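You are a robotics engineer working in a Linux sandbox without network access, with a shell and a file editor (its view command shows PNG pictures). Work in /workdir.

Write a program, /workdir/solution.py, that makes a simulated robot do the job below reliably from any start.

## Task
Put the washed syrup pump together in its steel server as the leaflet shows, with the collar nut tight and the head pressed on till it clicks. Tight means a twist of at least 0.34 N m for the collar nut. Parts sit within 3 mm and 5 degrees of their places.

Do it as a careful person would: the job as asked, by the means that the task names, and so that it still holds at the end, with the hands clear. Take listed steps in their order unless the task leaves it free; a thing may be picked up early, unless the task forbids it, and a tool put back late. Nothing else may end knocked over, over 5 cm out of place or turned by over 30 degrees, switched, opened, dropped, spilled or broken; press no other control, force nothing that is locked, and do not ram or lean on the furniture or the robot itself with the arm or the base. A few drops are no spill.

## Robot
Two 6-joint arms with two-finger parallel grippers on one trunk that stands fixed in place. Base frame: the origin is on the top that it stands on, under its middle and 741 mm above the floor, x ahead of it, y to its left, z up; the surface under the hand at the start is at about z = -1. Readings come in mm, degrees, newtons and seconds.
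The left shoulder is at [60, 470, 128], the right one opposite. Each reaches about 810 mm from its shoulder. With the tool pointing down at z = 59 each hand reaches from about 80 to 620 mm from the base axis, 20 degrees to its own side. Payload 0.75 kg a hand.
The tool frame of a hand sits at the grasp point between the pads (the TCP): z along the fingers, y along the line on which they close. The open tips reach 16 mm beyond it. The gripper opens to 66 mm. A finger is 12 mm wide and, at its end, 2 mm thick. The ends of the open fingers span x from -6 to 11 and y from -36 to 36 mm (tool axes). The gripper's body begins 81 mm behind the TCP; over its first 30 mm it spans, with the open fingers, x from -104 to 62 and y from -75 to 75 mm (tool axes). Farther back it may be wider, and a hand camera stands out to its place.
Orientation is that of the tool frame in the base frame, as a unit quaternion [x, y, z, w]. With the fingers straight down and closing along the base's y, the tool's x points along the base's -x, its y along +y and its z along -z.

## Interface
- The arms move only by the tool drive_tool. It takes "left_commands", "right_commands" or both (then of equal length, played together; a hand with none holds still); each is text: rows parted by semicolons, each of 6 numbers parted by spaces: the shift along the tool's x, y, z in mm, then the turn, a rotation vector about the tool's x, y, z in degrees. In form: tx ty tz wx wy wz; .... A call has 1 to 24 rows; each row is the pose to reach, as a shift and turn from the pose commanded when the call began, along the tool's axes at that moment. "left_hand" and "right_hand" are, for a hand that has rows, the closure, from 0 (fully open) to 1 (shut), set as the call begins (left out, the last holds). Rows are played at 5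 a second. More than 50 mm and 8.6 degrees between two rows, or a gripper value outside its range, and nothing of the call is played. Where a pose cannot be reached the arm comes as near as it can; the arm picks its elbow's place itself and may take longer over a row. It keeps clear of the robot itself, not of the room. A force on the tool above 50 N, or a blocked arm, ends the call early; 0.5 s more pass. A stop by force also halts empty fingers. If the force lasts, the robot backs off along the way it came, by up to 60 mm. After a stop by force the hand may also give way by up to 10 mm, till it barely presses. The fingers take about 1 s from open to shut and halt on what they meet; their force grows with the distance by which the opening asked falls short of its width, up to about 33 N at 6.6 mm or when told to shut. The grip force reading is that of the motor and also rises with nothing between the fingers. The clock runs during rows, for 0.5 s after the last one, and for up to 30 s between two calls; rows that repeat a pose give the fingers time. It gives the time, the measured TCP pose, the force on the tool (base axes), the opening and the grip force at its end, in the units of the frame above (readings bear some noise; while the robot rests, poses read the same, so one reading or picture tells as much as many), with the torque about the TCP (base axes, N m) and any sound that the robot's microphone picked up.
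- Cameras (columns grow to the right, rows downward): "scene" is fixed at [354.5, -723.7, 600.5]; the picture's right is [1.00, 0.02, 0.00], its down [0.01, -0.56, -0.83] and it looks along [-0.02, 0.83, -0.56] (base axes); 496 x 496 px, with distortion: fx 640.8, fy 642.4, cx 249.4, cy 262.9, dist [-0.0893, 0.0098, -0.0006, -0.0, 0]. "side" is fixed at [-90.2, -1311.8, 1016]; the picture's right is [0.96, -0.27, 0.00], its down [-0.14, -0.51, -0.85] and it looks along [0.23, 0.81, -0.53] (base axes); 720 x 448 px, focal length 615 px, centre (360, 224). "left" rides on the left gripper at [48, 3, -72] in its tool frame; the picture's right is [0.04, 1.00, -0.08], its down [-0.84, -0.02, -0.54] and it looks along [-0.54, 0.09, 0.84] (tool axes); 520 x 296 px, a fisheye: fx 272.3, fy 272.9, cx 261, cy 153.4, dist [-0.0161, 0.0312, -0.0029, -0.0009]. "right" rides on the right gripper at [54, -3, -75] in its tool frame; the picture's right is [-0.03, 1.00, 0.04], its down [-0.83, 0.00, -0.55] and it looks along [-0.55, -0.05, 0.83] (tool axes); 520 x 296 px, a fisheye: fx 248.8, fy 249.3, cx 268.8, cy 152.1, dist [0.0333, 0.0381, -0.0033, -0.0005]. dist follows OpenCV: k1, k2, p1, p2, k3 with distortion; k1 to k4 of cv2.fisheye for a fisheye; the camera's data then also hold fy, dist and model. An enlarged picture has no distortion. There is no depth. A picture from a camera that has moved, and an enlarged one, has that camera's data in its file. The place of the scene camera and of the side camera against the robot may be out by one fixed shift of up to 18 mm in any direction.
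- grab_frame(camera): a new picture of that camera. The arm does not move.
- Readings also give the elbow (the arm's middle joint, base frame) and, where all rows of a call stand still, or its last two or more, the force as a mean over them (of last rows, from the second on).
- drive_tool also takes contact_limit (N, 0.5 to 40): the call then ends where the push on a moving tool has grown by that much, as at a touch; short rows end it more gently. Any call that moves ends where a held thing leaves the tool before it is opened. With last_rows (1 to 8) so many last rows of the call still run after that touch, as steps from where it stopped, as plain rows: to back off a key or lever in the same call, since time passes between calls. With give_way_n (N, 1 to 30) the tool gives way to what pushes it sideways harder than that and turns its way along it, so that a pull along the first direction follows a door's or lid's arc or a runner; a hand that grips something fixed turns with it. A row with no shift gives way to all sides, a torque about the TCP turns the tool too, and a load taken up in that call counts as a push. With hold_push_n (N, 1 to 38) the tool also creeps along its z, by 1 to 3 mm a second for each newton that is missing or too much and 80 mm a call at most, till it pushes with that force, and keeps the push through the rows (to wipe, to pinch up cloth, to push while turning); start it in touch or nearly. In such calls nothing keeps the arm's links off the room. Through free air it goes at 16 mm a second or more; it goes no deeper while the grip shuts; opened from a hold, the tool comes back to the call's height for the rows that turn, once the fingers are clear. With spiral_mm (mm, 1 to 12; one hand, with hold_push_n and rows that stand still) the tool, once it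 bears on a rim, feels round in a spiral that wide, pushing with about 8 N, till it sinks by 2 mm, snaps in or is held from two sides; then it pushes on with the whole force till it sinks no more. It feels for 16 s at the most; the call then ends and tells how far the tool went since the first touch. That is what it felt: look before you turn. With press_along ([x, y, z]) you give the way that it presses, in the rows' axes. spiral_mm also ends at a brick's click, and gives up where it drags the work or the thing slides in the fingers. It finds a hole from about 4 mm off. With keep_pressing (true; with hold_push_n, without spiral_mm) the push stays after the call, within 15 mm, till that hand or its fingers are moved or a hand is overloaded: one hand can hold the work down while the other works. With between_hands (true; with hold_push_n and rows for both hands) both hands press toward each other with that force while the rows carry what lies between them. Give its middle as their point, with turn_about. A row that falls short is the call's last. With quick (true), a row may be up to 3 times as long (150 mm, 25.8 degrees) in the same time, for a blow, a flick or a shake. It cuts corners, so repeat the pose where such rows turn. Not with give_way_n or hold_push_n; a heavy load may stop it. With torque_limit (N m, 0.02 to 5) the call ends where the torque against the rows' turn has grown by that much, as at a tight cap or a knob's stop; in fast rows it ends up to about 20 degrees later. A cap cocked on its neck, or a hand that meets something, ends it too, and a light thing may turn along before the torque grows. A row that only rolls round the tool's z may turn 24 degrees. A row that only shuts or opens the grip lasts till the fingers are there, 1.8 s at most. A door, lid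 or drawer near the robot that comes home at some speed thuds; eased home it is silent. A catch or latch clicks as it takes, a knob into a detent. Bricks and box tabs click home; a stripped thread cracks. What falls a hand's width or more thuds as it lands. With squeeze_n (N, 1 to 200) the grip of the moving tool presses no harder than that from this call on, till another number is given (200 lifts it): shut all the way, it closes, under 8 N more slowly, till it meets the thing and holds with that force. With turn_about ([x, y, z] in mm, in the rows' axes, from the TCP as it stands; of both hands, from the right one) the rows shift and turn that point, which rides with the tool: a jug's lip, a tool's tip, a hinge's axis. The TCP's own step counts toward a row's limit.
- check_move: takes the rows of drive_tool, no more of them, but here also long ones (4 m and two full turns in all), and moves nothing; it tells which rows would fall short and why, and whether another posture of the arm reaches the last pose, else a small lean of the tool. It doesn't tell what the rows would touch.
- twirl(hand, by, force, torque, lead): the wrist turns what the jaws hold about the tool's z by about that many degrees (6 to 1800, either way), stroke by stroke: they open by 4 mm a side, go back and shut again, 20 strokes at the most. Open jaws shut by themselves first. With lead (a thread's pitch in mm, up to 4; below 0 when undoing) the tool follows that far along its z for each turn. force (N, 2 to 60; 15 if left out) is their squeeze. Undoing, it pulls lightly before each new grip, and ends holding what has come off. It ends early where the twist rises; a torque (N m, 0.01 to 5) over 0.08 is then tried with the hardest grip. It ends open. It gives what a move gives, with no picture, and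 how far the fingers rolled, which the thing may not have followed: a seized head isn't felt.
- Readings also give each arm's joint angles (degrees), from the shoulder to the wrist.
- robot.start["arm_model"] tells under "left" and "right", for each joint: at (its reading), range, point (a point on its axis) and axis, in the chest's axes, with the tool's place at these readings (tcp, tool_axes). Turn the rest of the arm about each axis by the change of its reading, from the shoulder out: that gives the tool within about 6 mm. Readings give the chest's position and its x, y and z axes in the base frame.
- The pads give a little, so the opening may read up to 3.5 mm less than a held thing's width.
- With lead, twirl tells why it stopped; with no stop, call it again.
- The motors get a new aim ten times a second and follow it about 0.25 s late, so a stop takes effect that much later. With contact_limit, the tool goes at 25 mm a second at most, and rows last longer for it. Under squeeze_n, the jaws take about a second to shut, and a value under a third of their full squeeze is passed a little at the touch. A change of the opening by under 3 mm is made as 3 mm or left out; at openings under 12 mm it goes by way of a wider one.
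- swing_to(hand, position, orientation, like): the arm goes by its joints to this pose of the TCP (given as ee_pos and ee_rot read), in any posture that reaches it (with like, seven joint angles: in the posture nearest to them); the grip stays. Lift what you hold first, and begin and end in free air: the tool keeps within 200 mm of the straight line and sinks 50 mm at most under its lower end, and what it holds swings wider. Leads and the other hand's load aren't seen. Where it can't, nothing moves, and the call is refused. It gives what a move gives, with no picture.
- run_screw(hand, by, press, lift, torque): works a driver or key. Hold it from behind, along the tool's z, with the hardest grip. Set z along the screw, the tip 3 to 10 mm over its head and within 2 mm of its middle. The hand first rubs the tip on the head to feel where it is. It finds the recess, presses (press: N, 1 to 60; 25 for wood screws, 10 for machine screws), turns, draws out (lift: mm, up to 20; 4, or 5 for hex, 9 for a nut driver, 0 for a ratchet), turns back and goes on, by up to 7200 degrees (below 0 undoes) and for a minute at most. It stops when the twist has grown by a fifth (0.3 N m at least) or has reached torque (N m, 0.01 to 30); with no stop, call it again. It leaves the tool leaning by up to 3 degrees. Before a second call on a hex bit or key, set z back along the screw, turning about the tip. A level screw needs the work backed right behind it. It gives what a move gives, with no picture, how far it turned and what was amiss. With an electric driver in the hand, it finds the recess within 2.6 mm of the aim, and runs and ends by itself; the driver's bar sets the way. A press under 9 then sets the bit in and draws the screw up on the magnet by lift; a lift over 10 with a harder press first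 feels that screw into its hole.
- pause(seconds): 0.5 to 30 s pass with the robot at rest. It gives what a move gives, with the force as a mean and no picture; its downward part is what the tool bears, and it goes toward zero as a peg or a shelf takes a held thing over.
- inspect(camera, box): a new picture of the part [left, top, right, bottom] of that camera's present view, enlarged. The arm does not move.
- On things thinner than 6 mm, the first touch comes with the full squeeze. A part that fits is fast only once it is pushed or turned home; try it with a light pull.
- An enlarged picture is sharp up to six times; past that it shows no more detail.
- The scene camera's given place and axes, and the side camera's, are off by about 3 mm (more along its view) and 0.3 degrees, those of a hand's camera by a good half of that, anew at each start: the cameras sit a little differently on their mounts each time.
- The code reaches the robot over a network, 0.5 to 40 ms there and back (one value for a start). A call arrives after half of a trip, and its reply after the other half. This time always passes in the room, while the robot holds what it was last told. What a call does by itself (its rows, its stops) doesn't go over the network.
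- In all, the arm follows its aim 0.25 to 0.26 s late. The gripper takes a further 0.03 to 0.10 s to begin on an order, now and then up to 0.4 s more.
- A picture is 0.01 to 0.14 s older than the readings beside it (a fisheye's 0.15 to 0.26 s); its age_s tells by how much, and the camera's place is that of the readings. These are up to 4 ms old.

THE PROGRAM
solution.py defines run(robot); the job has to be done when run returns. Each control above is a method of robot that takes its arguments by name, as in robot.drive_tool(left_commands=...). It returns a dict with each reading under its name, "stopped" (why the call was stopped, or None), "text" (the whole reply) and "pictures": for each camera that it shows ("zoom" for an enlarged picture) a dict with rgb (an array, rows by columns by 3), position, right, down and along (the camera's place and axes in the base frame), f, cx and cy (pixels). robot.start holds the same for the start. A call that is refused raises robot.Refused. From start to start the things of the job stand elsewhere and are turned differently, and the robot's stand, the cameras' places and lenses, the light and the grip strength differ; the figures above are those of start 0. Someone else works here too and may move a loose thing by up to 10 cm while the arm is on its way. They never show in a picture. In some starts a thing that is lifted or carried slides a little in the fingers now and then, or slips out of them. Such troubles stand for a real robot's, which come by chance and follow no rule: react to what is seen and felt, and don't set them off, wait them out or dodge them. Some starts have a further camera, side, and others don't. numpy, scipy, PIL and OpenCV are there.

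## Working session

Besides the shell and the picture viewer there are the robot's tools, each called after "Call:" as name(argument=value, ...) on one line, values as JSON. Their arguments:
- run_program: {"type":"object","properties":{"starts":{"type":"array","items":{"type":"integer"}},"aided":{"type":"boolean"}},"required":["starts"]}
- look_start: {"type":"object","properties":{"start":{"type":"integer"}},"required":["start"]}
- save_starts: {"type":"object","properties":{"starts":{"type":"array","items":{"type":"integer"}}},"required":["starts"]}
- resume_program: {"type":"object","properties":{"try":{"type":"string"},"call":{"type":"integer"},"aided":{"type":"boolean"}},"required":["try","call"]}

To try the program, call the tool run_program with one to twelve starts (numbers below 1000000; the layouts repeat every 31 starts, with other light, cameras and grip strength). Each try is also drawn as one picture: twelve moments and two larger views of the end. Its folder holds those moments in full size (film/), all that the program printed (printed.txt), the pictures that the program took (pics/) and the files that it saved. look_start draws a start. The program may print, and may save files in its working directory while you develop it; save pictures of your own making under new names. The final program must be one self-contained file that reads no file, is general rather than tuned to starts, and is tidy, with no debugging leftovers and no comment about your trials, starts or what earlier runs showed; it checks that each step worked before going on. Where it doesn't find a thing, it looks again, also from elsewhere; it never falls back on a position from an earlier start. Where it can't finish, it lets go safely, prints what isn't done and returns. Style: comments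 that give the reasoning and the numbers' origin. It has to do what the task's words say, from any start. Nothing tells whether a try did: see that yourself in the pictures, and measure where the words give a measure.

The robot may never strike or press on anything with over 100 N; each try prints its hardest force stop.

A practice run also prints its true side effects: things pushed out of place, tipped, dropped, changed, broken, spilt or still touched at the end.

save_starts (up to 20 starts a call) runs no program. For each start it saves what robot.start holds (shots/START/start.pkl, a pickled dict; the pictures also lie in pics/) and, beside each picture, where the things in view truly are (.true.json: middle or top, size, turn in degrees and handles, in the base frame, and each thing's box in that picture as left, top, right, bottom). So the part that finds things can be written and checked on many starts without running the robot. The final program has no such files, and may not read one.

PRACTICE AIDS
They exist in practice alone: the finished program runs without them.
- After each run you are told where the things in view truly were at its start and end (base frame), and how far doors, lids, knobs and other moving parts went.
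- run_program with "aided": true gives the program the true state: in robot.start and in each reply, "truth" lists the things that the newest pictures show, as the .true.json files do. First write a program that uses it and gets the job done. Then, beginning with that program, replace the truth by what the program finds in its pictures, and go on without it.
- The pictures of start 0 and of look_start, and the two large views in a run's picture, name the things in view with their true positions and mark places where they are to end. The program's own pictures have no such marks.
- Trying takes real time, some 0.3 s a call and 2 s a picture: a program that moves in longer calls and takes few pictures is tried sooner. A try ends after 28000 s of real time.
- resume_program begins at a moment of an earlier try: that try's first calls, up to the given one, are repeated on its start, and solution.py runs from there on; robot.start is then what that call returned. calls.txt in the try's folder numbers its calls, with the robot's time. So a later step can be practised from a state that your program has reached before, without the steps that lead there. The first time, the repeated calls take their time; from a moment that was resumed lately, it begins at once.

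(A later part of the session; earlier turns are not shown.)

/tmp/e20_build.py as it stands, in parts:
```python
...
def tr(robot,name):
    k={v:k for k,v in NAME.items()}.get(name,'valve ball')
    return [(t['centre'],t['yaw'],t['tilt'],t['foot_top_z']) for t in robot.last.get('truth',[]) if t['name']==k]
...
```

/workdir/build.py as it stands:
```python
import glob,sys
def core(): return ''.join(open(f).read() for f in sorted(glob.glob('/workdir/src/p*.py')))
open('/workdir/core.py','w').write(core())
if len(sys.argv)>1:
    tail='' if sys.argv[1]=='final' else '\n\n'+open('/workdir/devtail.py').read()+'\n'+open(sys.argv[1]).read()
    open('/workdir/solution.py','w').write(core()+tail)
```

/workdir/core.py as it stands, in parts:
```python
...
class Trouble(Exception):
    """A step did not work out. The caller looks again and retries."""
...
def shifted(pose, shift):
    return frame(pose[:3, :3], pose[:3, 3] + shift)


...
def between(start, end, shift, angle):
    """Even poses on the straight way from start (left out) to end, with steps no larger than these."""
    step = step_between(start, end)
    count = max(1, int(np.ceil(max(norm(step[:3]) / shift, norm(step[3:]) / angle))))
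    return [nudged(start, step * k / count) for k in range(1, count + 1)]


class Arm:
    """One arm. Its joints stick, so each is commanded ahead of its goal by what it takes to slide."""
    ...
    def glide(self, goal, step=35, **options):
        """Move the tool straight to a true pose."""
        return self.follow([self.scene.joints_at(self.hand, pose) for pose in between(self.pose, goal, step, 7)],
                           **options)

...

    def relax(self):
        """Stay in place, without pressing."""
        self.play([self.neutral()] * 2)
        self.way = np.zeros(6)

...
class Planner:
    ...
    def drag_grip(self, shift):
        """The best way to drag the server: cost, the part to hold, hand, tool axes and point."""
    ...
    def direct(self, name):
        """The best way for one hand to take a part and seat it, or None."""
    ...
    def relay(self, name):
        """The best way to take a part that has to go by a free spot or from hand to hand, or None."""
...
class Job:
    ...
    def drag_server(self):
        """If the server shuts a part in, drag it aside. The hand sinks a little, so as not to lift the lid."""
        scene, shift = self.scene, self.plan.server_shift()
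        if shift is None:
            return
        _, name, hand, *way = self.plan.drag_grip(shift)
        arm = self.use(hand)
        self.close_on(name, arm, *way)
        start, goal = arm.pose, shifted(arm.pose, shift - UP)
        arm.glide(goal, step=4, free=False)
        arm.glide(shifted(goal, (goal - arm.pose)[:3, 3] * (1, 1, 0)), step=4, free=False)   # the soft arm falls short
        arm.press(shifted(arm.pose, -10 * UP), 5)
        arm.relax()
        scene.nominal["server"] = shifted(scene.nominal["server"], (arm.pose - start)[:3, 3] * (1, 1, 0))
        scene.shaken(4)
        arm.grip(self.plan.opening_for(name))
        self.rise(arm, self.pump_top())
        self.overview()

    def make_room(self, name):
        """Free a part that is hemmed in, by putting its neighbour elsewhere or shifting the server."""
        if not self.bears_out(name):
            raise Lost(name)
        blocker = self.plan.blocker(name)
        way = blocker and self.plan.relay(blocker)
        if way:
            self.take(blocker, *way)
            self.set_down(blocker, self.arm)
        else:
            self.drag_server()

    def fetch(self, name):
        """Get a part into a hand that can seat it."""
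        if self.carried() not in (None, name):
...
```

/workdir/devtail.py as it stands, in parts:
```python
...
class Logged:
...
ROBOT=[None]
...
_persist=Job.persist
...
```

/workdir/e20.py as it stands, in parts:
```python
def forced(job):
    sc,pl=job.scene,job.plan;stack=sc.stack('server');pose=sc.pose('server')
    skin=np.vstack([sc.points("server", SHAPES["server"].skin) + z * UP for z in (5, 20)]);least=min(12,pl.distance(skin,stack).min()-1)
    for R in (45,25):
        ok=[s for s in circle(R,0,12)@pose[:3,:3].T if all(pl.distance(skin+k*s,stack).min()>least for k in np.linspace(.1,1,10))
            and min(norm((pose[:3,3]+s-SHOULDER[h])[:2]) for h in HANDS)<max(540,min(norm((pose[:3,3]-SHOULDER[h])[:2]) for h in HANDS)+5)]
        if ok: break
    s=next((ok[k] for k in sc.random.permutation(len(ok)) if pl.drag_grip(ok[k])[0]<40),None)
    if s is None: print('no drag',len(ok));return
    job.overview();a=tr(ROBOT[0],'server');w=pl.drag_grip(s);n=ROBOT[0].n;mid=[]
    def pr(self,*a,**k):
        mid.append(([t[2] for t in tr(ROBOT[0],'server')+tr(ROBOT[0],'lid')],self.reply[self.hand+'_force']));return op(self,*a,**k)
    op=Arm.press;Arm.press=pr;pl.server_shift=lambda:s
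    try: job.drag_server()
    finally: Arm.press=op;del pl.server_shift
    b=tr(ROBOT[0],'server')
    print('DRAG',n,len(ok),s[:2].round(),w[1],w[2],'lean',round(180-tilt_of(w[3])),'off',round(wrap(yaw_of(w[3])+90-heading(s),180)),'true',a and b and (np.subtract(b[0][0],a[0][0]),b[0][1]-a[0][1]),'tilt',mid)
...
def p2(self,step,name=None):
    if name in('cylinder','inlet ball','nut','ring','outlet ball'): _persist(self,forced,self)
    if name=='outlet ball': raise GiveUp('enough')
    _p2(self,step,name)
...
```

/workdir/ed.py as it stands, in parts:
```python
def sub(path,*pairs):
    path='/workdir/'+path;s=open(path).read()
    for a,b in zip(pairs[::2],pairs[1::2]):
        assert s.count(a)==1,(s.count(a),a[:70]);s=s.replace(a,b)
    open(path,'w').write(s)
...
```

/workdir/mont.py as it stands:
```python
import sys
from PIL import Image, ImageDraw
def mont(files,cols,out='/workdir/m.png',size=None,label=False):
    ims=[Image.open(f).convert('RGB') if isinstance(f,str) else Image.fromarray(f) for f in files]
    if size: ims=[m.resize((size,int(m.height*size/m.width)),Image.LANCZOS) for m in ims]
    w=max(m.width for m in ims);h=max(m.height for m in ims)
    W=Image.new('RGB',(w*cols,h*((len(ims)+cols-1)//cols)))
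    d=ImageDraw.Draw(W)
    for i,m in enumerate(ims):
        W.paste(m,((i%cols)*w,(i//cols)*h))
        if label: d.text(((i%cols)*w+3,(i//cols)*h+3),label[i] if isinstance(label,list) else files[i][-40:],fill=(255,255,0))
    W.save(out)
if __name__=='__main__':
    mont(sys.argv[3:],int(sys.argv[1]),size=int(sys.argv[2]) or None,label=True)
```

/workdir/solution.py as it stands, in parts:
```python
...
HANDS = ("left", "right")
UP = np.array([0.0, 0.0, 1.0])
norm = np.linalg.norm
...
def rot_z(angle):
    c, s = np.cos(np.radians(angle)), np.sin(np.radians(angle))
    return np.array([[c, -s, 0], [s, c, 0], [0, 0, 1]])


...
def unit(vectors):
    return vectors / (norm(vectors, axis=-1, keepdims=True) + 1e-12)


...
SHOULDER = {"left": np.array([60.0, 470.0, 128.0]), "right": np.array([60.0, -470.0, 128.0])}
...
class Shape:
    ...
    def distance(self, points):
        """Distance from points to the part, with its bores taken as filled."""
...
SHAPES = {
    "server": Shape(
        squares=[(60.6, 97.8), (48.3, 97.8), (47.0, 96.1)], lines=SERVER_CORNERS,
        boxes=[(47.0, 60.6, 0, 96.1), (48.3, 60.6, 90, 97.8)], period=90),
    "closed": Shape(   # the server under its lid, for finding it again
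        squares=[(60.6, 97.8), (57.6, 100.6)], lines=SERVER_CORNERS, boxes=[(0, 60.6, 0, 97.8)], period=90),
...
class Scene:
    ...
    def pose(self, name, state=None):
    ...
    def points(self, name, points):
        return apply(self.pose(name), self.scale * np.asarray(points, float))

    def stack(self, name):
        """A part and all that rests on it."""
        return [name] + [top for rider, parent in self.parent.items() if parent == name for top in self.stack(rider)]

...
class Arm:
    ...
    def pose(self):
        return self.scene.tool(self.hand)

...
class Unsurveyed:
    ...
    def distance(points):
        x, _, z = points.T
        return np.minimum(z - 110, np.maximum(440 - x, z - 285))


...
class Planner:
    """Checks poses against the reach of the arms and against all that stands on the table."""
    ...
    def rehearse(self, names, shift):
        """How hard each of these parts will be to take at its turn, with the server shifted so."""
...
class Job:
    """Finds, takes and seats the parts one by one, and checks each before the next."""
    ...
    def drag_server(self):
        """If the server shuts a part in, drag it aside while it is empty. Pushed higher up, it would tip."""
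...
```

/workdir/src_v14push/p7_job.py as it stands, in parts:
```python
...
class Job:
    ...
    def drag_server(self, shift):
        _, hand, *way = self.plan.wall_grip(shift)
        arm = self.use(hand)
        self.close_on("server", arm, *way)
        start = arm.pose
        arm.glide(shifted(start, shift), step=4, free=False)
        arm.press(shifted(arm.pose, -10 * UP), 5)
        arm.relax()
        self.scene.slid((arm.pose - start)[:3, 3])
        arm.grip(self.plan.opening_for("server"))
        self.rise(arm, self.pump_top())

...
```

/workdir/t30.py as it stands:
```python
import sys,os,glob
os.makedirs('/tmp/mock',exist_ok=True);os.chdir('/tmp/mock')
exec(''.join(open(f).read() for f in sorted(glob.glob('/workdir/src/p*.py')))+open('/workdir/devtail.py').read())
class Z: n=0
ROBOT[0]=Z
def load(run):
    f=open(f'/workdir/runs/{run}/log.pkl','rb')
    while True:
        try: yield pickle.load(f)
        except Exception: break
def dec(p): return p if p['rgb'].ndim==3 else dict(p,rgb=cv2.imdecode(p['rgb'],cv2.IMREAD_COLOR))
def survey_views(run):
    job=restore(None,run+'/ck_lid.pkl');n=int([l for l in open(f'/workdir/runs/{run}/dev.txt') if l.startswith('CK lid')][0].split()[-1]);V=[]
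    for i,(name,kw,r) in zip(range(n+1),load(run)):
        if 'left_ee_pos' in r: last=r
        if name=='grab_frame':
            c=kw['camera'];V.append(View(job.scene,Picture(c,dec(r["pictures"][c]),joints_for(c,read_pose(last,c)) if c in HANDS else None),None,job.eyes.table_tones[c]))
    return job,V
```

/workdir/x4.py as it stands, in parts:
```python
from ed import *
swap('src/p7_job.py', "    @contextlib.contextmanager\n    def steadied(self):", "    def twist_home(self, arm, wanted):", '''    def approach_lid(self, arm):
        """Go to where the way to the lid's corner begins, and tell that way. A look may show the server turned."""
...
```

```bash
cd /workdir && cat > e21.py <<'E'
def forced(job,name):
    sc,pl=job.scene,job.plan;stack=sc.stack('server');pose=sc.pose('server')
    if name not in sc.parent: return
    skin=np.vstack([sc.points("server", SHAPES["server"].skin) + z * UP for z in (5, 20)]);least=min(10,pl.distance(skin,stack).min()-1)
    to=(sc.pose(name)-pose)[:3,3]*(1,1,0)
    if norm(to)>230: return
    for R in range(20,140,10):
      for a in (0,-20,20):
        s=rot_z(a)@unit(to)*R
        if all(pl.distance(skin+k*s,stack).min()>least for k in np.linspace(.1,1,10)) and min(norm((pose[:3,3]+s-SHOULDER[h])[:2]) for h in HANDS)<560 and pl.rehearse([name],s)[name]==10 and pl.drag_grip(s)[0]<40: break
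      else: continue
      break
    else: return
    print('SHUT IN',name,s.round());pl.server_shift=lambda:s
    try: job.drag_server()
    finally: del pl.server_shift
_ds=Job.drag_server
def ds(self):
    a=self.scene.pose('server')[:3,3];t=time.time();_ds(self);b=self.scene.pose('server')[:3,3]
    print('DRAG',ROBOT[0].n,(b-a).round(),round(time.time()-t),'s')
Job.drag_server=ds
_ss=Planner.server_shift
def ss(self):
    s=_ss(self);print('SHIFT',s);return s
Planner.server_shift=ss
_p2=Job.persist
def p2(self,step,name=None):
    if name in('cylinder','inlet ball','spring','plunger','nut','ring','outlet ball','head'): _persist(self,forced,self,name)
    _p2(self,step,name)
Job.persist=p2
_run=run
def run(robot): _run(Logged(robot))
E
sed -n 80,140p devtail.py; python3 build.py e21.py; python3 -c "import ast;ast.parse(open('solution.py').read())"
```

```text
    return job
def relief_picture(job,path='relief.png'):
    r=job.plan.clutter;im=cv2.applyColorMap(np.uint8(np.sqrt(r.heights/300)*255),cv2.COLORMAP_TURBO);im=cv2.resize(im,None,fx=2.5,fy=2.5,interpolation=0)
    for n in job.scene.parent:
        for p in (job.eyes.skin(n)-r.grid[0,0]+2.5)/2: im[int(p[0]),int(p[1])]=255
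    cv2.imwrite(path,im[::-1,::-1])
def _trace(cls,name,show=lambda s,a,r:''):
    f=getattr(cls,name)
    def g(self,*a,**k):
        t=time.process_time()
        try: r=f(self,*a,**k)
        except Trouble as e: dlog(f'#{ROBOT[0].n}',name,'raised',repr(e)[:120]);raise
        dlog(f'#{ROBOT[0].n}',name,*[x for x in a if isinstance(x,str)],show(self,a,r),f'cpu{time.process_time()-t:.0f}' if time.process_time()-t>8 else '');return r
    setattr(cls,name,g)
ROBOT=[None]
_li=Logged.__init__
def li(s,robot): _li(s,robot);ROBOT[0]=s
Logged.__init__=li
def _rel(job,n):
    p=inverse(job.scene.pose('server'))@job.scene.pose(n)
    return f"z {job.scene.relative(n)[2,3]:.1f} off {p[:2,3]} tilt {tilt_of(p):.1f} yaw {wrap(heading(p[:,0]),90):.1f}"
def _off(job,n):
    d=job.scene.points(n,SEATS[n].lip*UP)-job.plan.entry_place(n,SEATS[n].lip)
    return rot_z(job.arm.yaw).T@d
_trace(Planner,'server_shift',lambda s,a,r:r)
def _way(r): return r and (r[0],round(yaw_of(r[1])),round(180-tilt_of(r[1])),round(r[2][2]))
for _n in('direct','relay'): _trace(Planner,_n,lambda s,a,r:_way(r))
_trace(Planner,'steadying',lambda s,a,r:r and (r[-1][:3,3].round(),round(yaw_of(r[-1])),round(180-tilt_of(r[-1])),s.scene.joints_at(a[0],r[-1]).round()))
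_trace(Planner,'stroke',lambda s,a,r:np.round(r))
_trace(Planner,'stand_for',lambda s,a,r:None if r is None else (r[:3,3].round(),round(yaw_of(r)),round(tilt_of(r))))
_trace(Arm,'press',lambda s,a,r:f"firm {r} miss {s.miss(a[0],(0,0,0))} F {s.reply[s.hand+'_force']}")
_trace(Job,'take',lambda s,a,r:f"open {s.arm.opening} lean/twist {np.round(s.lean_and_twist(a[0]),1)} mid {apply(s.scene.relative(a[0]),grasp_of(a[0]).height*s.scene.scale*UP)}")
_trace(Job,'check_mouth',lambda s,a,r:f"off {_off(s,a[1])} tilt {tilt_of(s.scene.pose(a[1])):.1f} lean {s.lean_and_twist(a[1])[0]:.1f} mid {apply(s.scene.relative(a[1]),grasp_of(a[1]).height*s.scene.scale*UP)}")
_trace(Job,'regrip_nut',lambda s,a,r:_rel(s,'nut')+f" server {heading(s.scene.pose('server')[:,0]):.1f} open {s.arm.opening}")
_trace(Job,'check_seat',lambda s,a,r:_rel(s,a[0])+f" seated {s.seated(a[0])} TRUE {tr(ROBOT[0],a[0])}")
_trace(Job,'twist_home',lambda s,a,r:f"M {r:.2f}")
_trace(Planner,'handover',lambda s,a,r:(s.scene.joints_at(a[0],r[0]).round(),r[0][:3,3],round(yaw_of(r[1])),round(180-tilt_of(r[1]))))
_trace(Job,'turn_over',lambda s,a,r:f"open {s.arm.opening} lean/twist {np.round(s.lean_and_twist(a[0]),1)} mid {apply(s.scene.relative(a[0]),grasp_of(a[0]).height*s.scene.scale*UP)}")
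_trace(Job,'bears_out',lambda s,a,r:r and (s.scene.pose(a[0])[:3,3],round(tilt_of(s.scene.pose(a[0])))))
for _n in('make_room','drag_server','set_down','find','enter','press_on_top','fetch','seat','overview'): _trace(Job,_n,lambda s,a,r:'' if r is None else r)
_trace(Job,'measure',lambda s,a,r:f'{r} '+_rel(s,a[0]))
_recover=Job.recover
def recover(self,trouble):
    name=self.scene.held_by(self.arm.hand)
    print(f'#{ROBOT[0].n}',name,'TROUBLE',str(trouble)[:90]);dlog('TROUBLE',name,trouble);_recover(self,trouble)
Job.recover=recover
_persist=Job.persist
def persist(self,step,name=None):
    if name is None: return _persist(self,step)
    save(self,name.replace(' ',''))
    if name=='lid': relief_picture(self);print('missing',[n for n in PARTS if n not in self.scene.parent]) if len(self.scene.parent)<10 else 0
    _persist(self,step,name)
    if name=='head': print('DONE calls',ROBOT[0].n,'cpu',round(time.process_time()),_rel(self,'head'))
Job.persist=persist
def go_on(robot,path,name,last='head'):
    job=restore(robot,f"{path}/ck_{name.replace(' ','')}.pkl")
    for n in PARTS[PARTS.index(name):PARTS.index(last)+1]: job.persist(job.install,n)
    job.leave()
```

Call:
run_program(starts=[338,333,341,345,350,356], aided=true)

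```text
start 338: the program ran to its end; ended at 1218 s after 797 calls; force stops 0; side effects: none; picture: runs/066_start338/film.png
truly, at the start (base frame, mm): syrup server middle [379.0, -85.0, 45.0], turned 6.0 degrees; server lid middle [322.0, 79.0, 11.0], turned -91.0 degrees; pump cylinder middle [277.0, -329.0, 46.0], turned -17.0 degrees; valve ball middle [189.0, 15.0, 2.0], turned -10.0 degrees; pump spring middle [419.0, 44.0, 17.0], turned -38.0 degrees; pump plunger middle [188.0, 85.0, 47.0], turned 180.0 degrees; portion ring middle [470.0, -33.0, 3.0], turned 46.0 degrees; valve ball middle [208.0, -156.0, 2.0], turned -163.0 degrees; collar nut middle [142.0, -41.0, 7.0], turned -32.0 degrees; pump head middle [473.0, -254.0, 10.0], turned 147.0 degrees; letter tile middle [358.0, 244.0, 3.0], turned -44.0 degrees; ball rest middle [275.0, -110.0, 0.0], turned -91.0 degrees; leaflet middle [635.0, 11.0, 133.0], turned -89.0 degrees; letter tile middle [238.0, 284.0, 3.0], turned -86.0 degrees; scrap tray middle [315.0, -458.0, 7.0], turned -31.0 degrees; letter tile middle [382.0, 349.0, 3.0], turned -3.0 degrees
truly, at the end (base frame, mm): syrup server middle [435.0, -84.0, 45.0], turned 8.0 degrees; server lid middle [435.0, -84.0, 101.0], turned -82.0 degrees; pump cylinder middle [434.0, -84.0, 75.0], turned -4.0 degrees; valve ball middle [434.0, -85.0, 174.0], turned -46.0 degrees; pump spring middle [434.0, -83.0, 58.0], turned -50.0 degrees; pump plunger middle [434.0, -85.0, 131.0], turned 148.0 degrees; portion ring middle [435.0, -84.0, 136.0], turned 0.0 degrees; valve ball middle [434.0, -84.0, 36.0], turned -160.0 degrees; collar nut middle [435.0, -84.0, 118.0], turned 50.0 degrees; pump head middle [410.0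, -88.0, 183.0], turned -82.0 degrees; scrap tray middle [315.0, -458.0, 7.0], turned -31.0 degrees; letter board middle [330.0, 671.0, 4.0], turned -79.0 degrees; leaflet middle [547.0, -554.0, 133.0], turned -80.0 degrees; letter tile middle [255.0, 420.0, 3.0], turned -51.0 degrees; letter tile middle [399.0, 454.0, 3.0], turned -105.0 degrees; letter tile middle [307.0, 379.0, 3.0], turned -47.0 degrees
SHIFT [  6.59 -69.69   0.  ]
DRAG 80 [  4. -71.   2.] 291 s
The nut is tight: the twist reads 0.54 N m.
SHUT IN head [ 10. -17.   0.]
DRAG 705 [  9. -15.   0.] 65 s
SHIFT [38.51 86.85  0.  ]
DRAG 743 [41. 85.  0.] 151 s
DONE calls 792 cpu 412 z 88.1 off [-0.   -0.36] tilt 0.8 yaw 0.3
The head has clicked on, and the pump is together.

start 333: the program ran to its end; ended at 1462 s after 1048 calls; force stops 0; side effects: none; picture: runs/066_start333/film.png
truly, at the start (base frame, mm): syrup server middle [424.0, 6.0, 45.0], turned -32.0 degrees; server lid middle [235.0, 157.0, 10.0], turned 39.0 degrees; pump cylinder middle [367.0, 254.0, 46.0], turned 41.0 degrees; valve ball middle [452.0, -218.0, 1.0], turned -127.0 degrees; pump spring middle [510.0, -40.0, 17.0], turned -86.0 degrees; pump plunger middle [482.0, 106.0, 47.0], turned 119.0 degrees; portion ring middle [137.0, 52.0, 2.0], turned -39.0 degrees; valve ball middle [541.0, -93.0, 1.0], turned 134.0 degrees; collar nut middle [270.0, -179.0, 6.0], turned -61.0 degrees; pump head middle [158.0, -135.0, 10.0], turned 172.0 degrees; ball rest middle [237.0, -46.0, -1.0], turned -76.0 degrees; letter tile middle [371.0, 331.0, 1.0], turned -68.0 degrees; scrap tray middle [242.0, -324.0, 7.0], turned -131.0 degrees; letter tile middle [423.0, 379.0, 1.0], turned 29.0 degrees;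 letter tile middle [306.0, 403.0, 1.0], turned -105.0 degrees; leaflet middle [679.0, -27.0, 131.0], turned -91.0 degrees
truly, at the end (base frame, mm): syrup server middle [425.0, 6.0, 45.0], turned -33.0 degrees; server lid middle [434.0, -39.0, 109.0], turned 27.0 degrees; pump cylinder middle [433.0, -34.0, 83.0], turned -8.0 degrees; valve ball middle [452.0, -218.0, 1.0], turned -127.0 degrees; pump spring middle [434.0, -31.0, 67.0], turned -164.0 degrees; pump plunger middle [436.0, -44.0, 139.0], turned 77.0 degrees; portion ring middle [436.0, -45.0, 144.0], turned 23.0 degrees; valve ball middle [432.0, -27.0, 45.0], turned -130.0 degrees; collar nut middle [435.0, -42.0, 126.0], turned -169.0 degrees; pump head middle [158.0, -135.0, 10.0], turned 172.0 degrees; letter tile middle [223.0, 514.0, 1.0], turned -129.0 degrees; letter tile middle [313.0, 477.0, 1.0], turned -124.0 degrees; letter tile middle [237.0, 437.0, 1.0], turned 13.0 degrees; letter tile middle [413.0, 471.0, 1.0], turned -136.0 degrees; letter tile middle [306.0, 403.0, 1.0], turned -105.0 degrees; letter board middle [380.0, 728.0, 3.0], turned -88.0 degrees
SHIFT None
DRAG 79 [0. 0. 0.] 10 s
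The nut is tight: the twist reads 0.54 N m.
Trying again: the ring is not where it was.
#787 None TROUBLE the ring is not where it was
SHUT IN outlet ball [-13. -58.   0.]
Trying again: the server is not where it was.
#885 None TROUBLE the server is not where it was
SHUT IN outlet ball [  1. -20.   0.]
Trying again: the nut is not where it was.
#908 None TROUBLE the nut is not where it was
Trying again: the server is not where it was.
#930 None TROUBLE the server is not where it was
SHUT IN outlet ball [  2. -20.   0.]
Trying again: the nut is not where it was.
#952 None TROUBLE the nut is not where it was
Trying again: the server is not where it was.
#974 None TROUBLE the server is not where it was
SHUT IN outlet ball [  2. -20.   0.]
Trying again: the nut is not where it was.
#997 None TROUBLE the nut is not where it was
Trying again: the server is not where it was.
#1019 None TROUBLE the server is not where it was
SHUT IN outlet ball [  2. -20.   0.]
Not done: outlet ball, head (the nut is not where it was).

start 341: the program ran to its end; ended at 1192 s after 787 calls; force stops 0; side effects: none; picture: runs/066_start341/film.png
truly, at the start (base frame, mm): syrup server middle [210.0, -220.0, 48.0], turned 171.0 degrees; server lid middle [376.0, 213.0, 14.0], turned 129.0 degrees; pump cylinder middle [425.0, -15.0, 49.0], turned 98.0 degrees; valve ball middle [278.0, 126.0, 6.0], turned 143.0 degrees; pump spring middle [514.0, 163.0, 21.0], turned 98.0 degrees; pump plunger middle [325.0, 95.0, 50.0], turned 1.0 degrees; portion ring middle [374.0, -103.0, 6.0], turned -32.0 degrees; valve ball middle [211.0, -37.0, 6.0], turned 92.0 degrees; collar nut middle [409.0, -187.0, 10.0], turned -19.0 degrees; pump head middle [151.0, 29.0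, 14.0], turned -66.0 degrees; ball rest middle [291.0, -3.0, 3.0], turned -94.0 degrees; scrap tray middle [334.0, -402.0, 9.0], turned -107.0 degrees; leaflet middle [652.0, 49.0, 123.0], turned -87.0 degrees; letter tile middle [293.0, 342.0, 6.0], turned -58.0 degrees; leaflet middle [597.0, -492.0, 123.0], turned -119.0 degrees; letter tile middle [206.0, 345.0, 6.0], turned -100.0 degrees
truly, at the end (base frame, mm): syrup server middle [210.0, -220.0, 48.0], turned 171.0 degrees; server lid middle [211.0, -219.0, 104.0], turned 81.0 degrees; pump cylinder middle [211.0, -220.0, 78.0], turned 104.0 degrees; pump spring middle [211.0, -218.0, 61.0], turned 53.0 degrees; pump plunger middle [211.0, -220.0, 134.0], turned -5.0 degrees; portion ring middle [211.0, -219.0, 139.0], turned -22.0 degrees; collar nut middle [211.0, -219.0, 121.0], turned 116.0 degrees; pump head middle [208.0, -244.0, 185.0], turned -8.0 degrees; letter tile middle [204.0, 481.0, 6.0], turned -95.0 degrees; letter tile middle [342.0, 465.0, 6.0], turned -128.0 degrees; letter board middle [338.0, 704.0, 8.0], turned -87.0 degrees; letter tile middle [416.0, 483.0, 6.0], turned -83.0 degrees; letter tile middle [222.0, 407.0, 6.0], turned -1.0 degrees; scrap tray middle [334.0, -402.0, 9.0], turned -107.0 degrees; letter tile middle [385.0, 403.0, 6.0], turned 25.0 degrees; letter tile middle [483.0, 483.0, 6.0], turned -74.0 degrees
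SHIFT None
DRAG 52 [0. 0. 0.] 23 s
The nut is tight: the twist reads 0.55 N m.
DONE calls 782 cpu 313 z 87.8 off [ 1.26 -1.06] tilt 0.5 yaw 0.5
The head has clicked on, and the pump is together.

start 345: the program ran to its end; ended at 892 s after 647 calls; force stops 0; side effects: none; picture: runs/066_start345/film.png
truly, at the start (base frame, mm): syrup server middle [466.0, 325.0, 46.0], turned -102.0 degrees; server lid middle [310.0, 309.0, 13.0], turned -94.0 degrees; pump cylinder middle [370.0, 46.0, 47.0], turned -44.0 degrees; valve ball middle [437.0, 95.0, 5.0], turned 127.0 degrees; pump spring middle [391.0, 212.0, 20.0], turned 90.0 degrees; pump plunger middle [249.0, -18.0, 48.0], turned 64.0 degrees; portion ring middle [202.0, 167.0, 6.0], turned -61.0 degrees; valve ball middle [440.0, -12.0, 5.0], turned -160.0 degrees; collar nut middle [441.0, -79.0, 10.0], turned 29.0 degrees; pump head middle [294.0, 169.0, 13.0], turned 49.0 degrees; ball rest middle [277.0, 70.0, 3.0], turned -122.0 degrees; letter tile middle [337.0, 422.0, 5.0], turned -55.0 degrees; letter tile middle [342.0, 503.0, 5.0], turned -104.0 degrees; letter tile middle [453.0, 506.0, 5.0], turned 22.0 degrees; letter tile middle [208.0, 447.0, 5.0], turned -146.0 degrees; letter tile middle [547.0, 491.0, 5.0], turned -49.0 degrees
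truly, at the end (base frame, mm): syrup server middle [473.0, 323.0, 46.0], turned -119.0 degrees; server lid middle [474.0, 323.0, 101.0], turned -119.0 degrees; pump cylinder middle [473.0, 324.0, 75.0], turned -26.0 degrees; valve ball middle [473.0, 324.0, 38.0], turned 59.0 degrees; pump spring middle [474.0, 324.0, 59.0], turned 43.0 degrees; pump plunger middle [473.0, 324.0, 129.0], turned 97.0 degrees; portion ring middle [473.0, 324.0, 134.0], turned -35.0 degrees; valve ball middle [473.0, 324.0, 170.0], turned -126.0 degrees; collar nut middle [474.0, 323.0, 117.0], turned 24.0 degrees; pump head middle [493.0, 313.0, 180.0], turned 62.0 degrees; letter tile middle [250.0, 612.0, 5.0], turned -70.0 degrees; letter tile middle [254.0, 520.0, 5.0], turned -1.0 degrees; letter tile middle [342.0, 503.0, 5.0], turned -104.0 degrees; letter tile middle [208.0, 447.0, 5.0], turned -146.0 degrees; letter tile middle [415.0, 609.0, 5.0], turned -48.0 degrees; letter tile middle [337.0, 422.0, 5.0], turned -55.0 degrees
SHIFT None
DRAG 53 [0. 0. 0.] 15 s
The nut is tight: the twist reads 0.52 N m.
DONE calls 642 cpu 125 z 88.2 off [-0.02 -0.04] tilt 1.3 yaw 0.4
The head has clicked on, and the pump is together.

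start 350: the program ran to its end; ended at 1200 s after 819 calls; force stops 0; side effects: none; picture: runs/066_start350/film.png
truly, at the start (base frame, mm): syrup server middle [404.0, -166.0, 41.0], turned 116.0 degrees; server lid middle [348.0, 72.0, 8.0], turned 87.0 degrees; pump cylinder middle [388.0, -61.0, 42.0], turned 29.0 degrees; valve ball middle [494.0, 17.0, 0.0], turned 125.0 degrees; pump spring middle [296.0, -32.0, 15.0], turned -83.0 degrees; pump plunger middle [475.0, 164.0, 43.0], turned 90.0 degrees; portion ring middle [155.0, -242.0, 1.0], turned -99.0 degrees; valve ball middle [164.0, 121.0, 0.0], turned 164.0 degrees; collar nut middle [109.0, -46.0, 5.0], turned 113.0 degrees; pump head middle [286.0, -286.0, 8.0], turned -104.0 degrees; ball rest middle [235.0, -33.0, -2.0], turned -76.0 degrees; scrap tray middle [216.0, -396.0, 4.0], turned -84.0 degrees; letter tile middle [348.0, 238.0, 1.0], turned -137.0 degrees; letter tile middle [248.0, 249.0, 1.0], turned -65.0 degrees; leaflet middle [516.0, -579.0, 117.0], turned -108.0 degrees; letter tile middle [394.0, 329.0, 1.0], turned -27.0 degrees
truly, at the end (base frame, mm): syrup server middle [404.0, -166.0, 41.0], turned 116.0 degrees; server lid middle [404.0, -166.0, 95.0], turned 116.0 degrees; pump cylinder middle [404.0, -166.0, 70.0], turned -27.0 degrees; valve ball middle [404.0, -166.0, 164.0], turned 134.0 degrees; pump spring middle [403.0, -165.0, 54.0], turned -91.0 degrees; pump plunger middle [404.0, -166.0, 124.0], turned 47.0 degrees; portion ring middle [404.0, -166.0, 128.0], turned -126.0 degrees; collar nut middle [404.0, -166.0, 111.0], turned 38.0 degrees; pump head middle [383.0, -176.0, 173.0], turned -64.0 degrees; leaflet middle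 [516.0, -579.0, 117.0], turned -108.0 degrees; letter board middle [395.0, 645.0, 2.0], turned -94.0 degrees; letter tile middle [213.0, 445.0, 1.0], turned -41.0 degrees; letter tile middle [393.0, 442.0, 1.0], turned -102.0 degrees; letter tile middle [322.0, 395.0, 1.0], turned -77.0 degrees; scrap tray middle [216.0, -396.0, 4.0], turned -84.0 degrees; letter tile middle [218.0, 362.0, 1.0], turned 17.0 degrees
SHIFT None
DRAG 53 [0. 0. 0.] 24 s
The nut is tight: the twist reads 0.53 N m.
DONE calls 814 cpu 231 z 88.4 off [ 1.49 -0.12] tilt 2.2 yaw -0.5
The head has clicked on, and the pump is together.

start 356: the program ran to its end; ended at 1076 s after 731 calls; force stops 0; side effects: none; picture: runs/066_start356/film.png
truly, at the start (base frame, mm): syrup server middle [358.0, 201.0, 38.0], turned -87.0 degrees; server lid middle [272.0, 439.0, 5.0], turned -40.0 degrees; pump cylinder middle [403.0, -10.0, 39.0], turned -103.0 degrees; valve ball middle [363.0, 119.0, -3.0], turned 93.0 degrees; pump spring middle [496.0, 522.0, 11.0], turned 82.0 degrees; pump plunger middle [418.0, 343.0, 39.0], turned -128.0 degrees; portion ring middle [157.0, 231.0, -3.0], turned -19.0 degrees; valve ball middle [126.0, 64.0, -3.0], turned -108.0 degrees; collar nut middle [332.0, -133.0, 2.0], turned 90.0 degrees; pump head middle [246.0, 2.0, 5.0], turned -69.0 degrees; leaflet middle [509.0, -296.0, 124.0], turned -90.0 degrees; ball rest middle [246.0, 213.0, -5.0], turned -93.0 degrees; letter tile middle [362.0, 557.0, -2.0], turned -128.0 degrees; letter tile middle [229.0, 568.0, -2.0], turned -83.0 degrees; letter tile middle [290.0, 614.0, -2.0], turned -140.0 degrees; letter tile middle [411.0, 607.0, -2.0], turned 17.0 degrees
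truly, at the end (base frame, mm): syrup server middle [368.0, 196.0, 38.0], turned -98.0 degrees; server lid middle [368.0, 196.0, 91.0], turned -98.0 degrees; pump cylinder middle [368.0, 196.0, 66.0], turned -97.0 degrees; pump spring middle [369.0, 196.0, 50.0], turned 20.0 degrees; pump plunger middle [368.0, 196.0, 119.0], turned -161.0 degrees; portion ring middle [368.0, 196.0, 124.0], turned -56.0 degrees; collar nut middle [368.0, 196.0, 107.0], turned 162.0 degrees; pump head middle [345.0, 200.0, 169.0], turned -99.0 degrees; letter tile middle [290.0, 614.0, -2.0], turned -140.0 degrees; letter tile middle [229.0, 568.0, -2.0], turned -83.0 degrees; letter tile middle [362.0, 557.0, -2.0], turned -128.0 degrees; letter tile middle [175.0, 635.0, -2.0], turned -34.0 degrees; letter tile middle [411.0, 607.0, -2.0], turned 17.0 degrees; letter tile middle [359.0, 705.0, -2.0], turned -76.0 degrees; letter tile middle [215.0, 718.0, -2.0], turned -51.0 degrees; letter tile middle [479.0, 629.0, -2.0], turned -51.0 degrees
SHIFT None
DRAG 52 [0. 0. 0.] 24 s
The nut is tight: the twist reads 0.55 N m.
Trying again: the ring is not where it was.
#574 None TROUBLE the ring is not where it was
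DONE calls 726 cpu 223 z 88.0 off [-0.19 -0.33] tilt 0.4 yaw -0.4
The head has clicked on, and the pump is together.
```

```bash
cd /workdir && cp final_v13.py solution.py; grep -n "#8[5-9][0-9]" runs/066_start333/dev.txt | head -40; cat pk.py | head -30
```

```text
302:#853 press firm False miss [ 0.84 -1.44  0.55 -0.36 -0.04 -0.02] F [5.1, -6.8, 2.2] 
303:#856 seat ring  
304:  #857 l plu:78/94/2.2 rin:94/80/1.2 nut:94/66/1.7 ser:100/43/2.2
305:  #858 l rin:95/91/2.9 nut:69/54/1.6
306:#858 measure ring True z 22.5 off [-0.13 -0.89] tilt 0.2 yaw -23.6 
307:#858 check_seat ring z 22.4 off [0. 0.] tilt 0.0 yaw -0.0 seated True TRUE [([425.0, 6.0, 137.0], -6.0, 0, [130.0, 144.0])] 
308:  #865 r nut:81/104/1.1 rin:88/88/1.6
309:  #867 r nut:92/101/0.7 rin:92/89/0.6
310:  #869 r nut:80/99/0.8 rin:84/88/0.8
311:#877 press firm True miss [-0.11 -0.4   9.49 -0.11 -0.   -0.03] F [6.1, 6.2, 13.0] 
312:  #885 r ser:12/128/2.6! nut:28/106/2.5! plu:35/89/2.2! rin:32/90/3.0! lid:0/0/0.0! cyl:0/0/0.0!
313:#885 overview raised Lost('the server is not where it was')
314:#885 drag_server raised Lost('the server is not where it was')
316:  #892 confirm scene server 1  score 0.59 err 23 share 0.15 n 92 sur 3.7 False
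317:  #893 confirm scene server 1  score 0.56 err 208 share 0.25 n 91 sur 2.2 False
318:  #894 confirm scene server 1  score 0.55 err 521 share 0.30 n 92 sur 3.8 False
# pk.py cols size run:call,call ...
exec(open('/workdir/t30.py').read())
from mont import mont
ims=[];lab=[]
for a in sys.argv[3:]:
    run,ns=a.split(':');ns=[int(n) for n in ns.split(',')]
    for i,(n,kw,r) in enumerate(load(run)):
        if i in ns:
            p=r['pictures'];ims.append(dec(p.get('zoom') or list(p.values())[0])['rgb']);lab.append(f'{run} {i}')
        if i>max(ns): break
mont(ims,int(sys.argv[1]),size=int(sys.argv[2]),label=lab)
```

```bash
cd /workdir; cmp final_v13.py solution.py && echo same; cat > t79.py <<'E'
exec(open('/workdir/t30.py').read())
a,b=int(sys.argv[2]),int(sys.argv[3])
for i,(n,kw,r) in enumerate(load(sys.argv[1])):
    if a<=i<=b and n=='drive_tool':
        h='right' if 'right_commands' in kw else 'left'
        print(i,h,len(kw[h+'_commands'].split(';')),r[h+'_ee_pos'],r[h+'_force'],r[h+'_moment'],r[h+'_opening'],np.round(r[h+'_joint angles']),r.get('heard'),r.get('stopped'),[(t['name'][:8],t['centre'],t['tilt']) for t in r.get('truth',[]) if t['name'] in('syrup server','server lid')])
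    if i>b: break
E
python3 t79.py 066_start333 868 886
```

```text
same
868 right 4 [414.4, 7.2, 151.8] [0.5, 1.8, 2.4] [-0.15, 0.06, -0.08] 66.0 [ 61.  40.   0.  49. -24.  76.  57.] None None [('syrup se', [424.0, 6.0, 45.0], 0), ('server l', [425.0, 6.0, 102.0], 0)]
870 right 5 [420.1, 8.7, 141.6] [-1.9, -2.8, 0.4] [-0.14, 0.1, -0.06] 66.0 [ 61.  41.   0.  49. -24.  75.  57.] None None [('syrup se', [424.0, 6.0, 45.0], 0), ('server l', [425.0, 6.0, 102.0], 0)]
871 right 4 [423.0, 9.2, 136.6] [-1.8, -1.4, 0.7] [-0.1, 0.08, -0.07] 66.0 [ 60.  42.   0.  49. -24.  74.  57.] None None [('syrup se', [424.0, 6.0, 45.0], 0), ('server l', [425.0, 6.0, 102.0], 0)]
872 right 4 [425.5, 7.8, 133.4] [-0.9, -1.5, 1.2] [-0.06, 0.09, -0.03] 66.0 [ 60.  42.   0.  49. -24.  74.  57.] None None [('syrup se', [424.0, 6.0, 45.0], 0), ('server l', [425.0, 6.0, 102.0], 0)]
873 right 4 [424.9, 8.8, 130.1] [-1.2, -3.4, 0.2] [-0.06, 0.0, -0.02] 66.0 [ 60.  42.   0.  49. -24.  74.  57.] None None [('syrup se', [424.0, 6.0, 45.0], 0), ('server l', [425.0, 6.0, 102.0], 0)]
874 right 5 [424.9, 8.8, 130.1] [0.6, 0.1, 1.3] [-0.15, 0.08, -0.09] 53.8 [ 60.  42.   0.  49. -24.  74.  57.] None None [('syrup se', [424.0, 6.0, 45.0], 0), ('server l', [425.0, 6.0, 102.0], 0)]
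875 right 19 [413.3, -45.7, 146.3] [7.7, 12.4, 7.2] [0.32, 0.11, -0.04] 53.6 [ 58.  27.   0.  73. -25.  63.  60.] None None [('syrup se', [421.0, 1.0, 51.0], 6), ('server l', [418.0, -46.0, 118.0], 13)]
876 right 8 [412.8, -48.4, 144.5] [5.3, 8.3, 14.6] [0.49, 0.29, 0.13] 53.6 [ 58.  26.   0.  74. -26.  63.  60.] None None [('syrup se', [420.0, -1.0, 53.0], 9), ('server l', [416.0, -49.0, 116.0], 11)]
877 right 2 [412.7, -48.8, 144.0] [6.1, 6.2, 13.0] [0.42, 0.3, 0.12] 53.6 [ 58.  26.   0.  74. -26.  63.  60.] None None [('syrup se', [420.0, -2.0, 53.0], 9), ('server l', [416.0, -49.0, 116.0], 10)]
878 right 2 [412.6, -48.4, 144.1] [4.1, 4.4, -1.8] [0.25, -0.05, -0.04] 53.6 [ 58.  26.   0.  74. -26.  63.  60.] None None [('syrup se', [420.0, -1.0, 53.0], 9), ('server l', [416.0, -49.0, 116.0], 10)]
879 right 5 [412.3, -48.0, 144.4] [0.0, 1.2, -0.5] [0.18, -0.03, 0.04] 65.5 [ 58.  26.   0.  74. -26.  63.  61.] None None [('syrup se', [425.0, 6.0, 45.0], 0), ('server l', [434.0, -39.0, 109.0], 10)]
880 right 9 [412.0, -48.8, 207.6] [-2.8, -5.6, -2.3] [0.12, -0.09, 0.07] 65.5 [ 58.  26.   0.  62. -24.  74.  56.] None None [('syrup se', [425.0, 6.0, 45.0], 0), ('server l', [434.0, -39.0, 109.0], 10)]
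881 right 5 [411.5, -49.3, 231.8] [-4.1, -6.7, -2.8] [0.12, -0.13, 0.06] 65.5 [ 58.  26.   0.  57. -24.  79.  54.] None None [('syrup se', [425.0, 6.0, 45.0], 0), ('server l', [434.0, -39.0, 109.0], 10)]
882 right 5 [411.5, -49.3, 231.8] [-4.0, -6.0, -3.6] [0.09, -0.12, 0.07] 65.5 [ 58.  26.   0.  57. -24.  79.  54.] None None [('syrup se', [425.0, 6.0, 45.0], 0), ('server l', [434.0, -39.0, 109.0], 10)]
883 right 9 [380.0, -73.4, 215.9] [-6.1, -7.1, -4.1] [0.1, -0.14, 0.01] 65.5 [ 52.  35.   0.  41.  -3. 105.   3.] None None [('syrup se', [425.0, 6.0, 45.0], 0), ('server l', [434.0, -39.0, 109.0], 10)]
884 right 4 [379.9, -73.5, 215.8] [-6.2, -7.1, -4.2] [0.11, -0.08, 0.01] 65.5 [ 52.  35.   0.  40.  -3. 105.   3.] None None [('syrup se', [425.0, 6.0, 45.0], 0), ('server l', [434.0, -39.0, 109.0], 10)]
886 right 2 [380.0, -73.7, 216.8] [-4.2, -4.7, -3.9] [0.07, -0.07, -0.01] 65.5 [ 52.  35.   0.  40.  -3. 105.   3.] None None [('syrup se', [425.0, 6.0, 45.0], 0), ('server l', [434.0, -39.0, 109.0], 10)]
```

```bash
cd /workdir && python3 - <<'E'
from ed import *
sub('src/p7_job.py','''        start, goal = arm.pose, shifted(arm.pose, shift - UP)
        arm.glide(goal, step=4, free=False)
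        arm.glide(shifted(goal, (goal - arm.pose)[:3, 3] * (1, 1, 0)), step=4, free=False)   # the soft arm falls short
''','''        start = arm.pose
        arm.drag(shift)
''','''        """If the server shuts a part in, drag it aside. The hand sinks a little, so as not to lift the lid."""
''','''        """If the server shuts a part in, drag it aside."""
''','''        """Free a part that is hemmed in, by putting its neighbour elsewhere or shifting the server."""
''','''        """Free a part that is hemmed in: put its neighbour elsewhere, or as a last resort shift the server."""
''','''        else:
            self.drag_server()

    def fetch''','''        elif not (self.plan.direct(name) or self.plan.relay(name)):
            self.drag_server()

    def fetch''')
sub('src/p4_arms.py','''    def relax(self):
''','''    def drag(self, shift):
        """Slide what is held over the table, bearing down a little.

        Against the friction the soft arm falls short and rises, which would lift the lid. So it goes
        in short steps, each of which makes up for the miss of the last.
        """
        ahead = -1.5 * UP
        for goal in between(self.pose, shifted(self.pose, shift), 4, 7):
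            if self.glide(shifted(goal, ahead), free=False, rest=1):
                raise Trouble(self.reply["stopped"])
            ahead = ahead + (goal - self.pose)[:3, 3] * (0.4, 0.4, 0.9)

    def relax(self):
''')
s=open('/workdir/e20.py').read()
s=s.replace("for R in (45,25):","for R in (70,45,25):").replace("op=Arm.press;Arm.press=pr;","op=Arm.press;Arm.press=pr;zs=[];og=Arm.glide\n    def gl(self,*a,**k):\n        z=self.pose[2,3];r=og(self,*a,**k)\n        if k.get('rest')==1: zs.extend([(z,0)]*(not zs)+[(self.pose[2,3],max([t[2] for t in tr(ROBOT[0],'server')+tr(ROBOT[0],'lid')],default=0),round(self.push))])\n        return r\n    Arm.glide=gl;").replace("finally: Arm.press=op;","finally: Arm.glide=og;Arm.press=op;print('  Z',[float(round(z[0]-zs[0][0],1)) for z in zs[1:]],'tilt',max([z[1] for z in zs],default=0),'push',max([z[2] for z in zs[1:]],default=0));")
s=s.replace("if name in('cylinder','inlet ball','nut','ring','outlet ball'): _persist(self,forced,self)","for _ in range({'lid':2,'cylinder':2,'inlet ball':2,'nut':2,'ring':5}.get(name,0)): _persist(self,forced,self)").replace("if name=='outlet ball': raise","if name=='ring': raise")
open('/workdir/e22.py','w').write(s)
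E
cat e22.py; python3 build.py e22.py; python3 -c "import ast;ast.parse(open('solution.py').read())"; awk 'length>120{print FILENAME": "FNR}' core.py
```

```text
def forced(job):
    sc,pl=job.scene,job.plan;stack=sc.stack('server');pose=sc.pose('server')
    skin=np.vstack([sc.points("server", SHAPES["server"].skin) + z * UP for z in (5, 20)]);least=min(12,pl.distance(skin,stack).min()-1)
    for R in (70,45,25):
        ok=[s for s in circle(R,0,12)@pose[:3,:3].T if all(pl.distance(skin+k*s,stack).min()>least for k in np.linspace(.1,1,10))
            and min(norm((pose[:3,3]+s-SHOULDER[h])[:2]) for h in HANDS)<max(540,min(norm((pose[:3,3]-SHOULDER[h])[:2]) for h in HANDS)+5)]
        if ok: break
    s=next((ok[k] for k in sc.random.permutation(len(ok)) if pl.drag_grip(ok[k])[0]<40),None)
    if s is None: print('no drag',len(ok));return
    job.overview();a=tr(ROBOT[0],'server');w=pl.drag_grip(s);n=ROBOT[0].n;mid=[]
    def pr(self,*a,**k):
        mid.append(([t[2] for t in tr(ROBOT[0],'server')+tr(ROBOT[0],'lid')],self.reply[self.hand+'_force']));return op(self,*a,**k)
    op=Arm.press;Arm.press=pr;zs=[];og=Arm.glide
    def gl(self,*a,**k):
        z=self.pose[2,3];r=og(self,*a,**k)
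        if k.get('rest')==1: zs.extend([(z,0)]*(not zs)+[(self.pose[2,3],max([t[2] for t in tr(ROBOT[0],'server')+tr(ROBOT[0],'lid')],default=0),round(self.push))])
        return r
    Arm.glide=gl;pl.server_shift=lambda:s
    try: job.drag_server()
    finally: Arm.glide=og;Arm.press=op;print('  Z',[float(round(z[0]-zs[0][0],1)) for z in zs[1:]],'tilt',max([z[1] for z in zs],default=0),'push',max([z[2] for z in zs[1:]],default=0));del pl.server_shift
    b=tr(ROBOT[0],'server')
    print('DRAG',n,len(ok),s[:2].round(),w[1],w[2],'lean',round(180-tilt_of(w[3])),'off',round(wrap(yaw_of(w[3])+90-heading(s),180)),'true',a and b and (np.subtract(b[0][0],a[0][0]),b[0][1]-a[0][1]),'tilt',mid)
_p2=Job.persist
def p2(self,step,name=None):
    for _ in range({'lid':2,'cylinder':2,'inlet ball':2,'nut':2,'ring':5}.get(name,0)): _persist(self,forced,self)
    if name=='ring': raise GiveUp('enough')
    _p2(self,step,name)
Job.persist=p2
_run=run
def run(robot): _run(Logged(robot))
```

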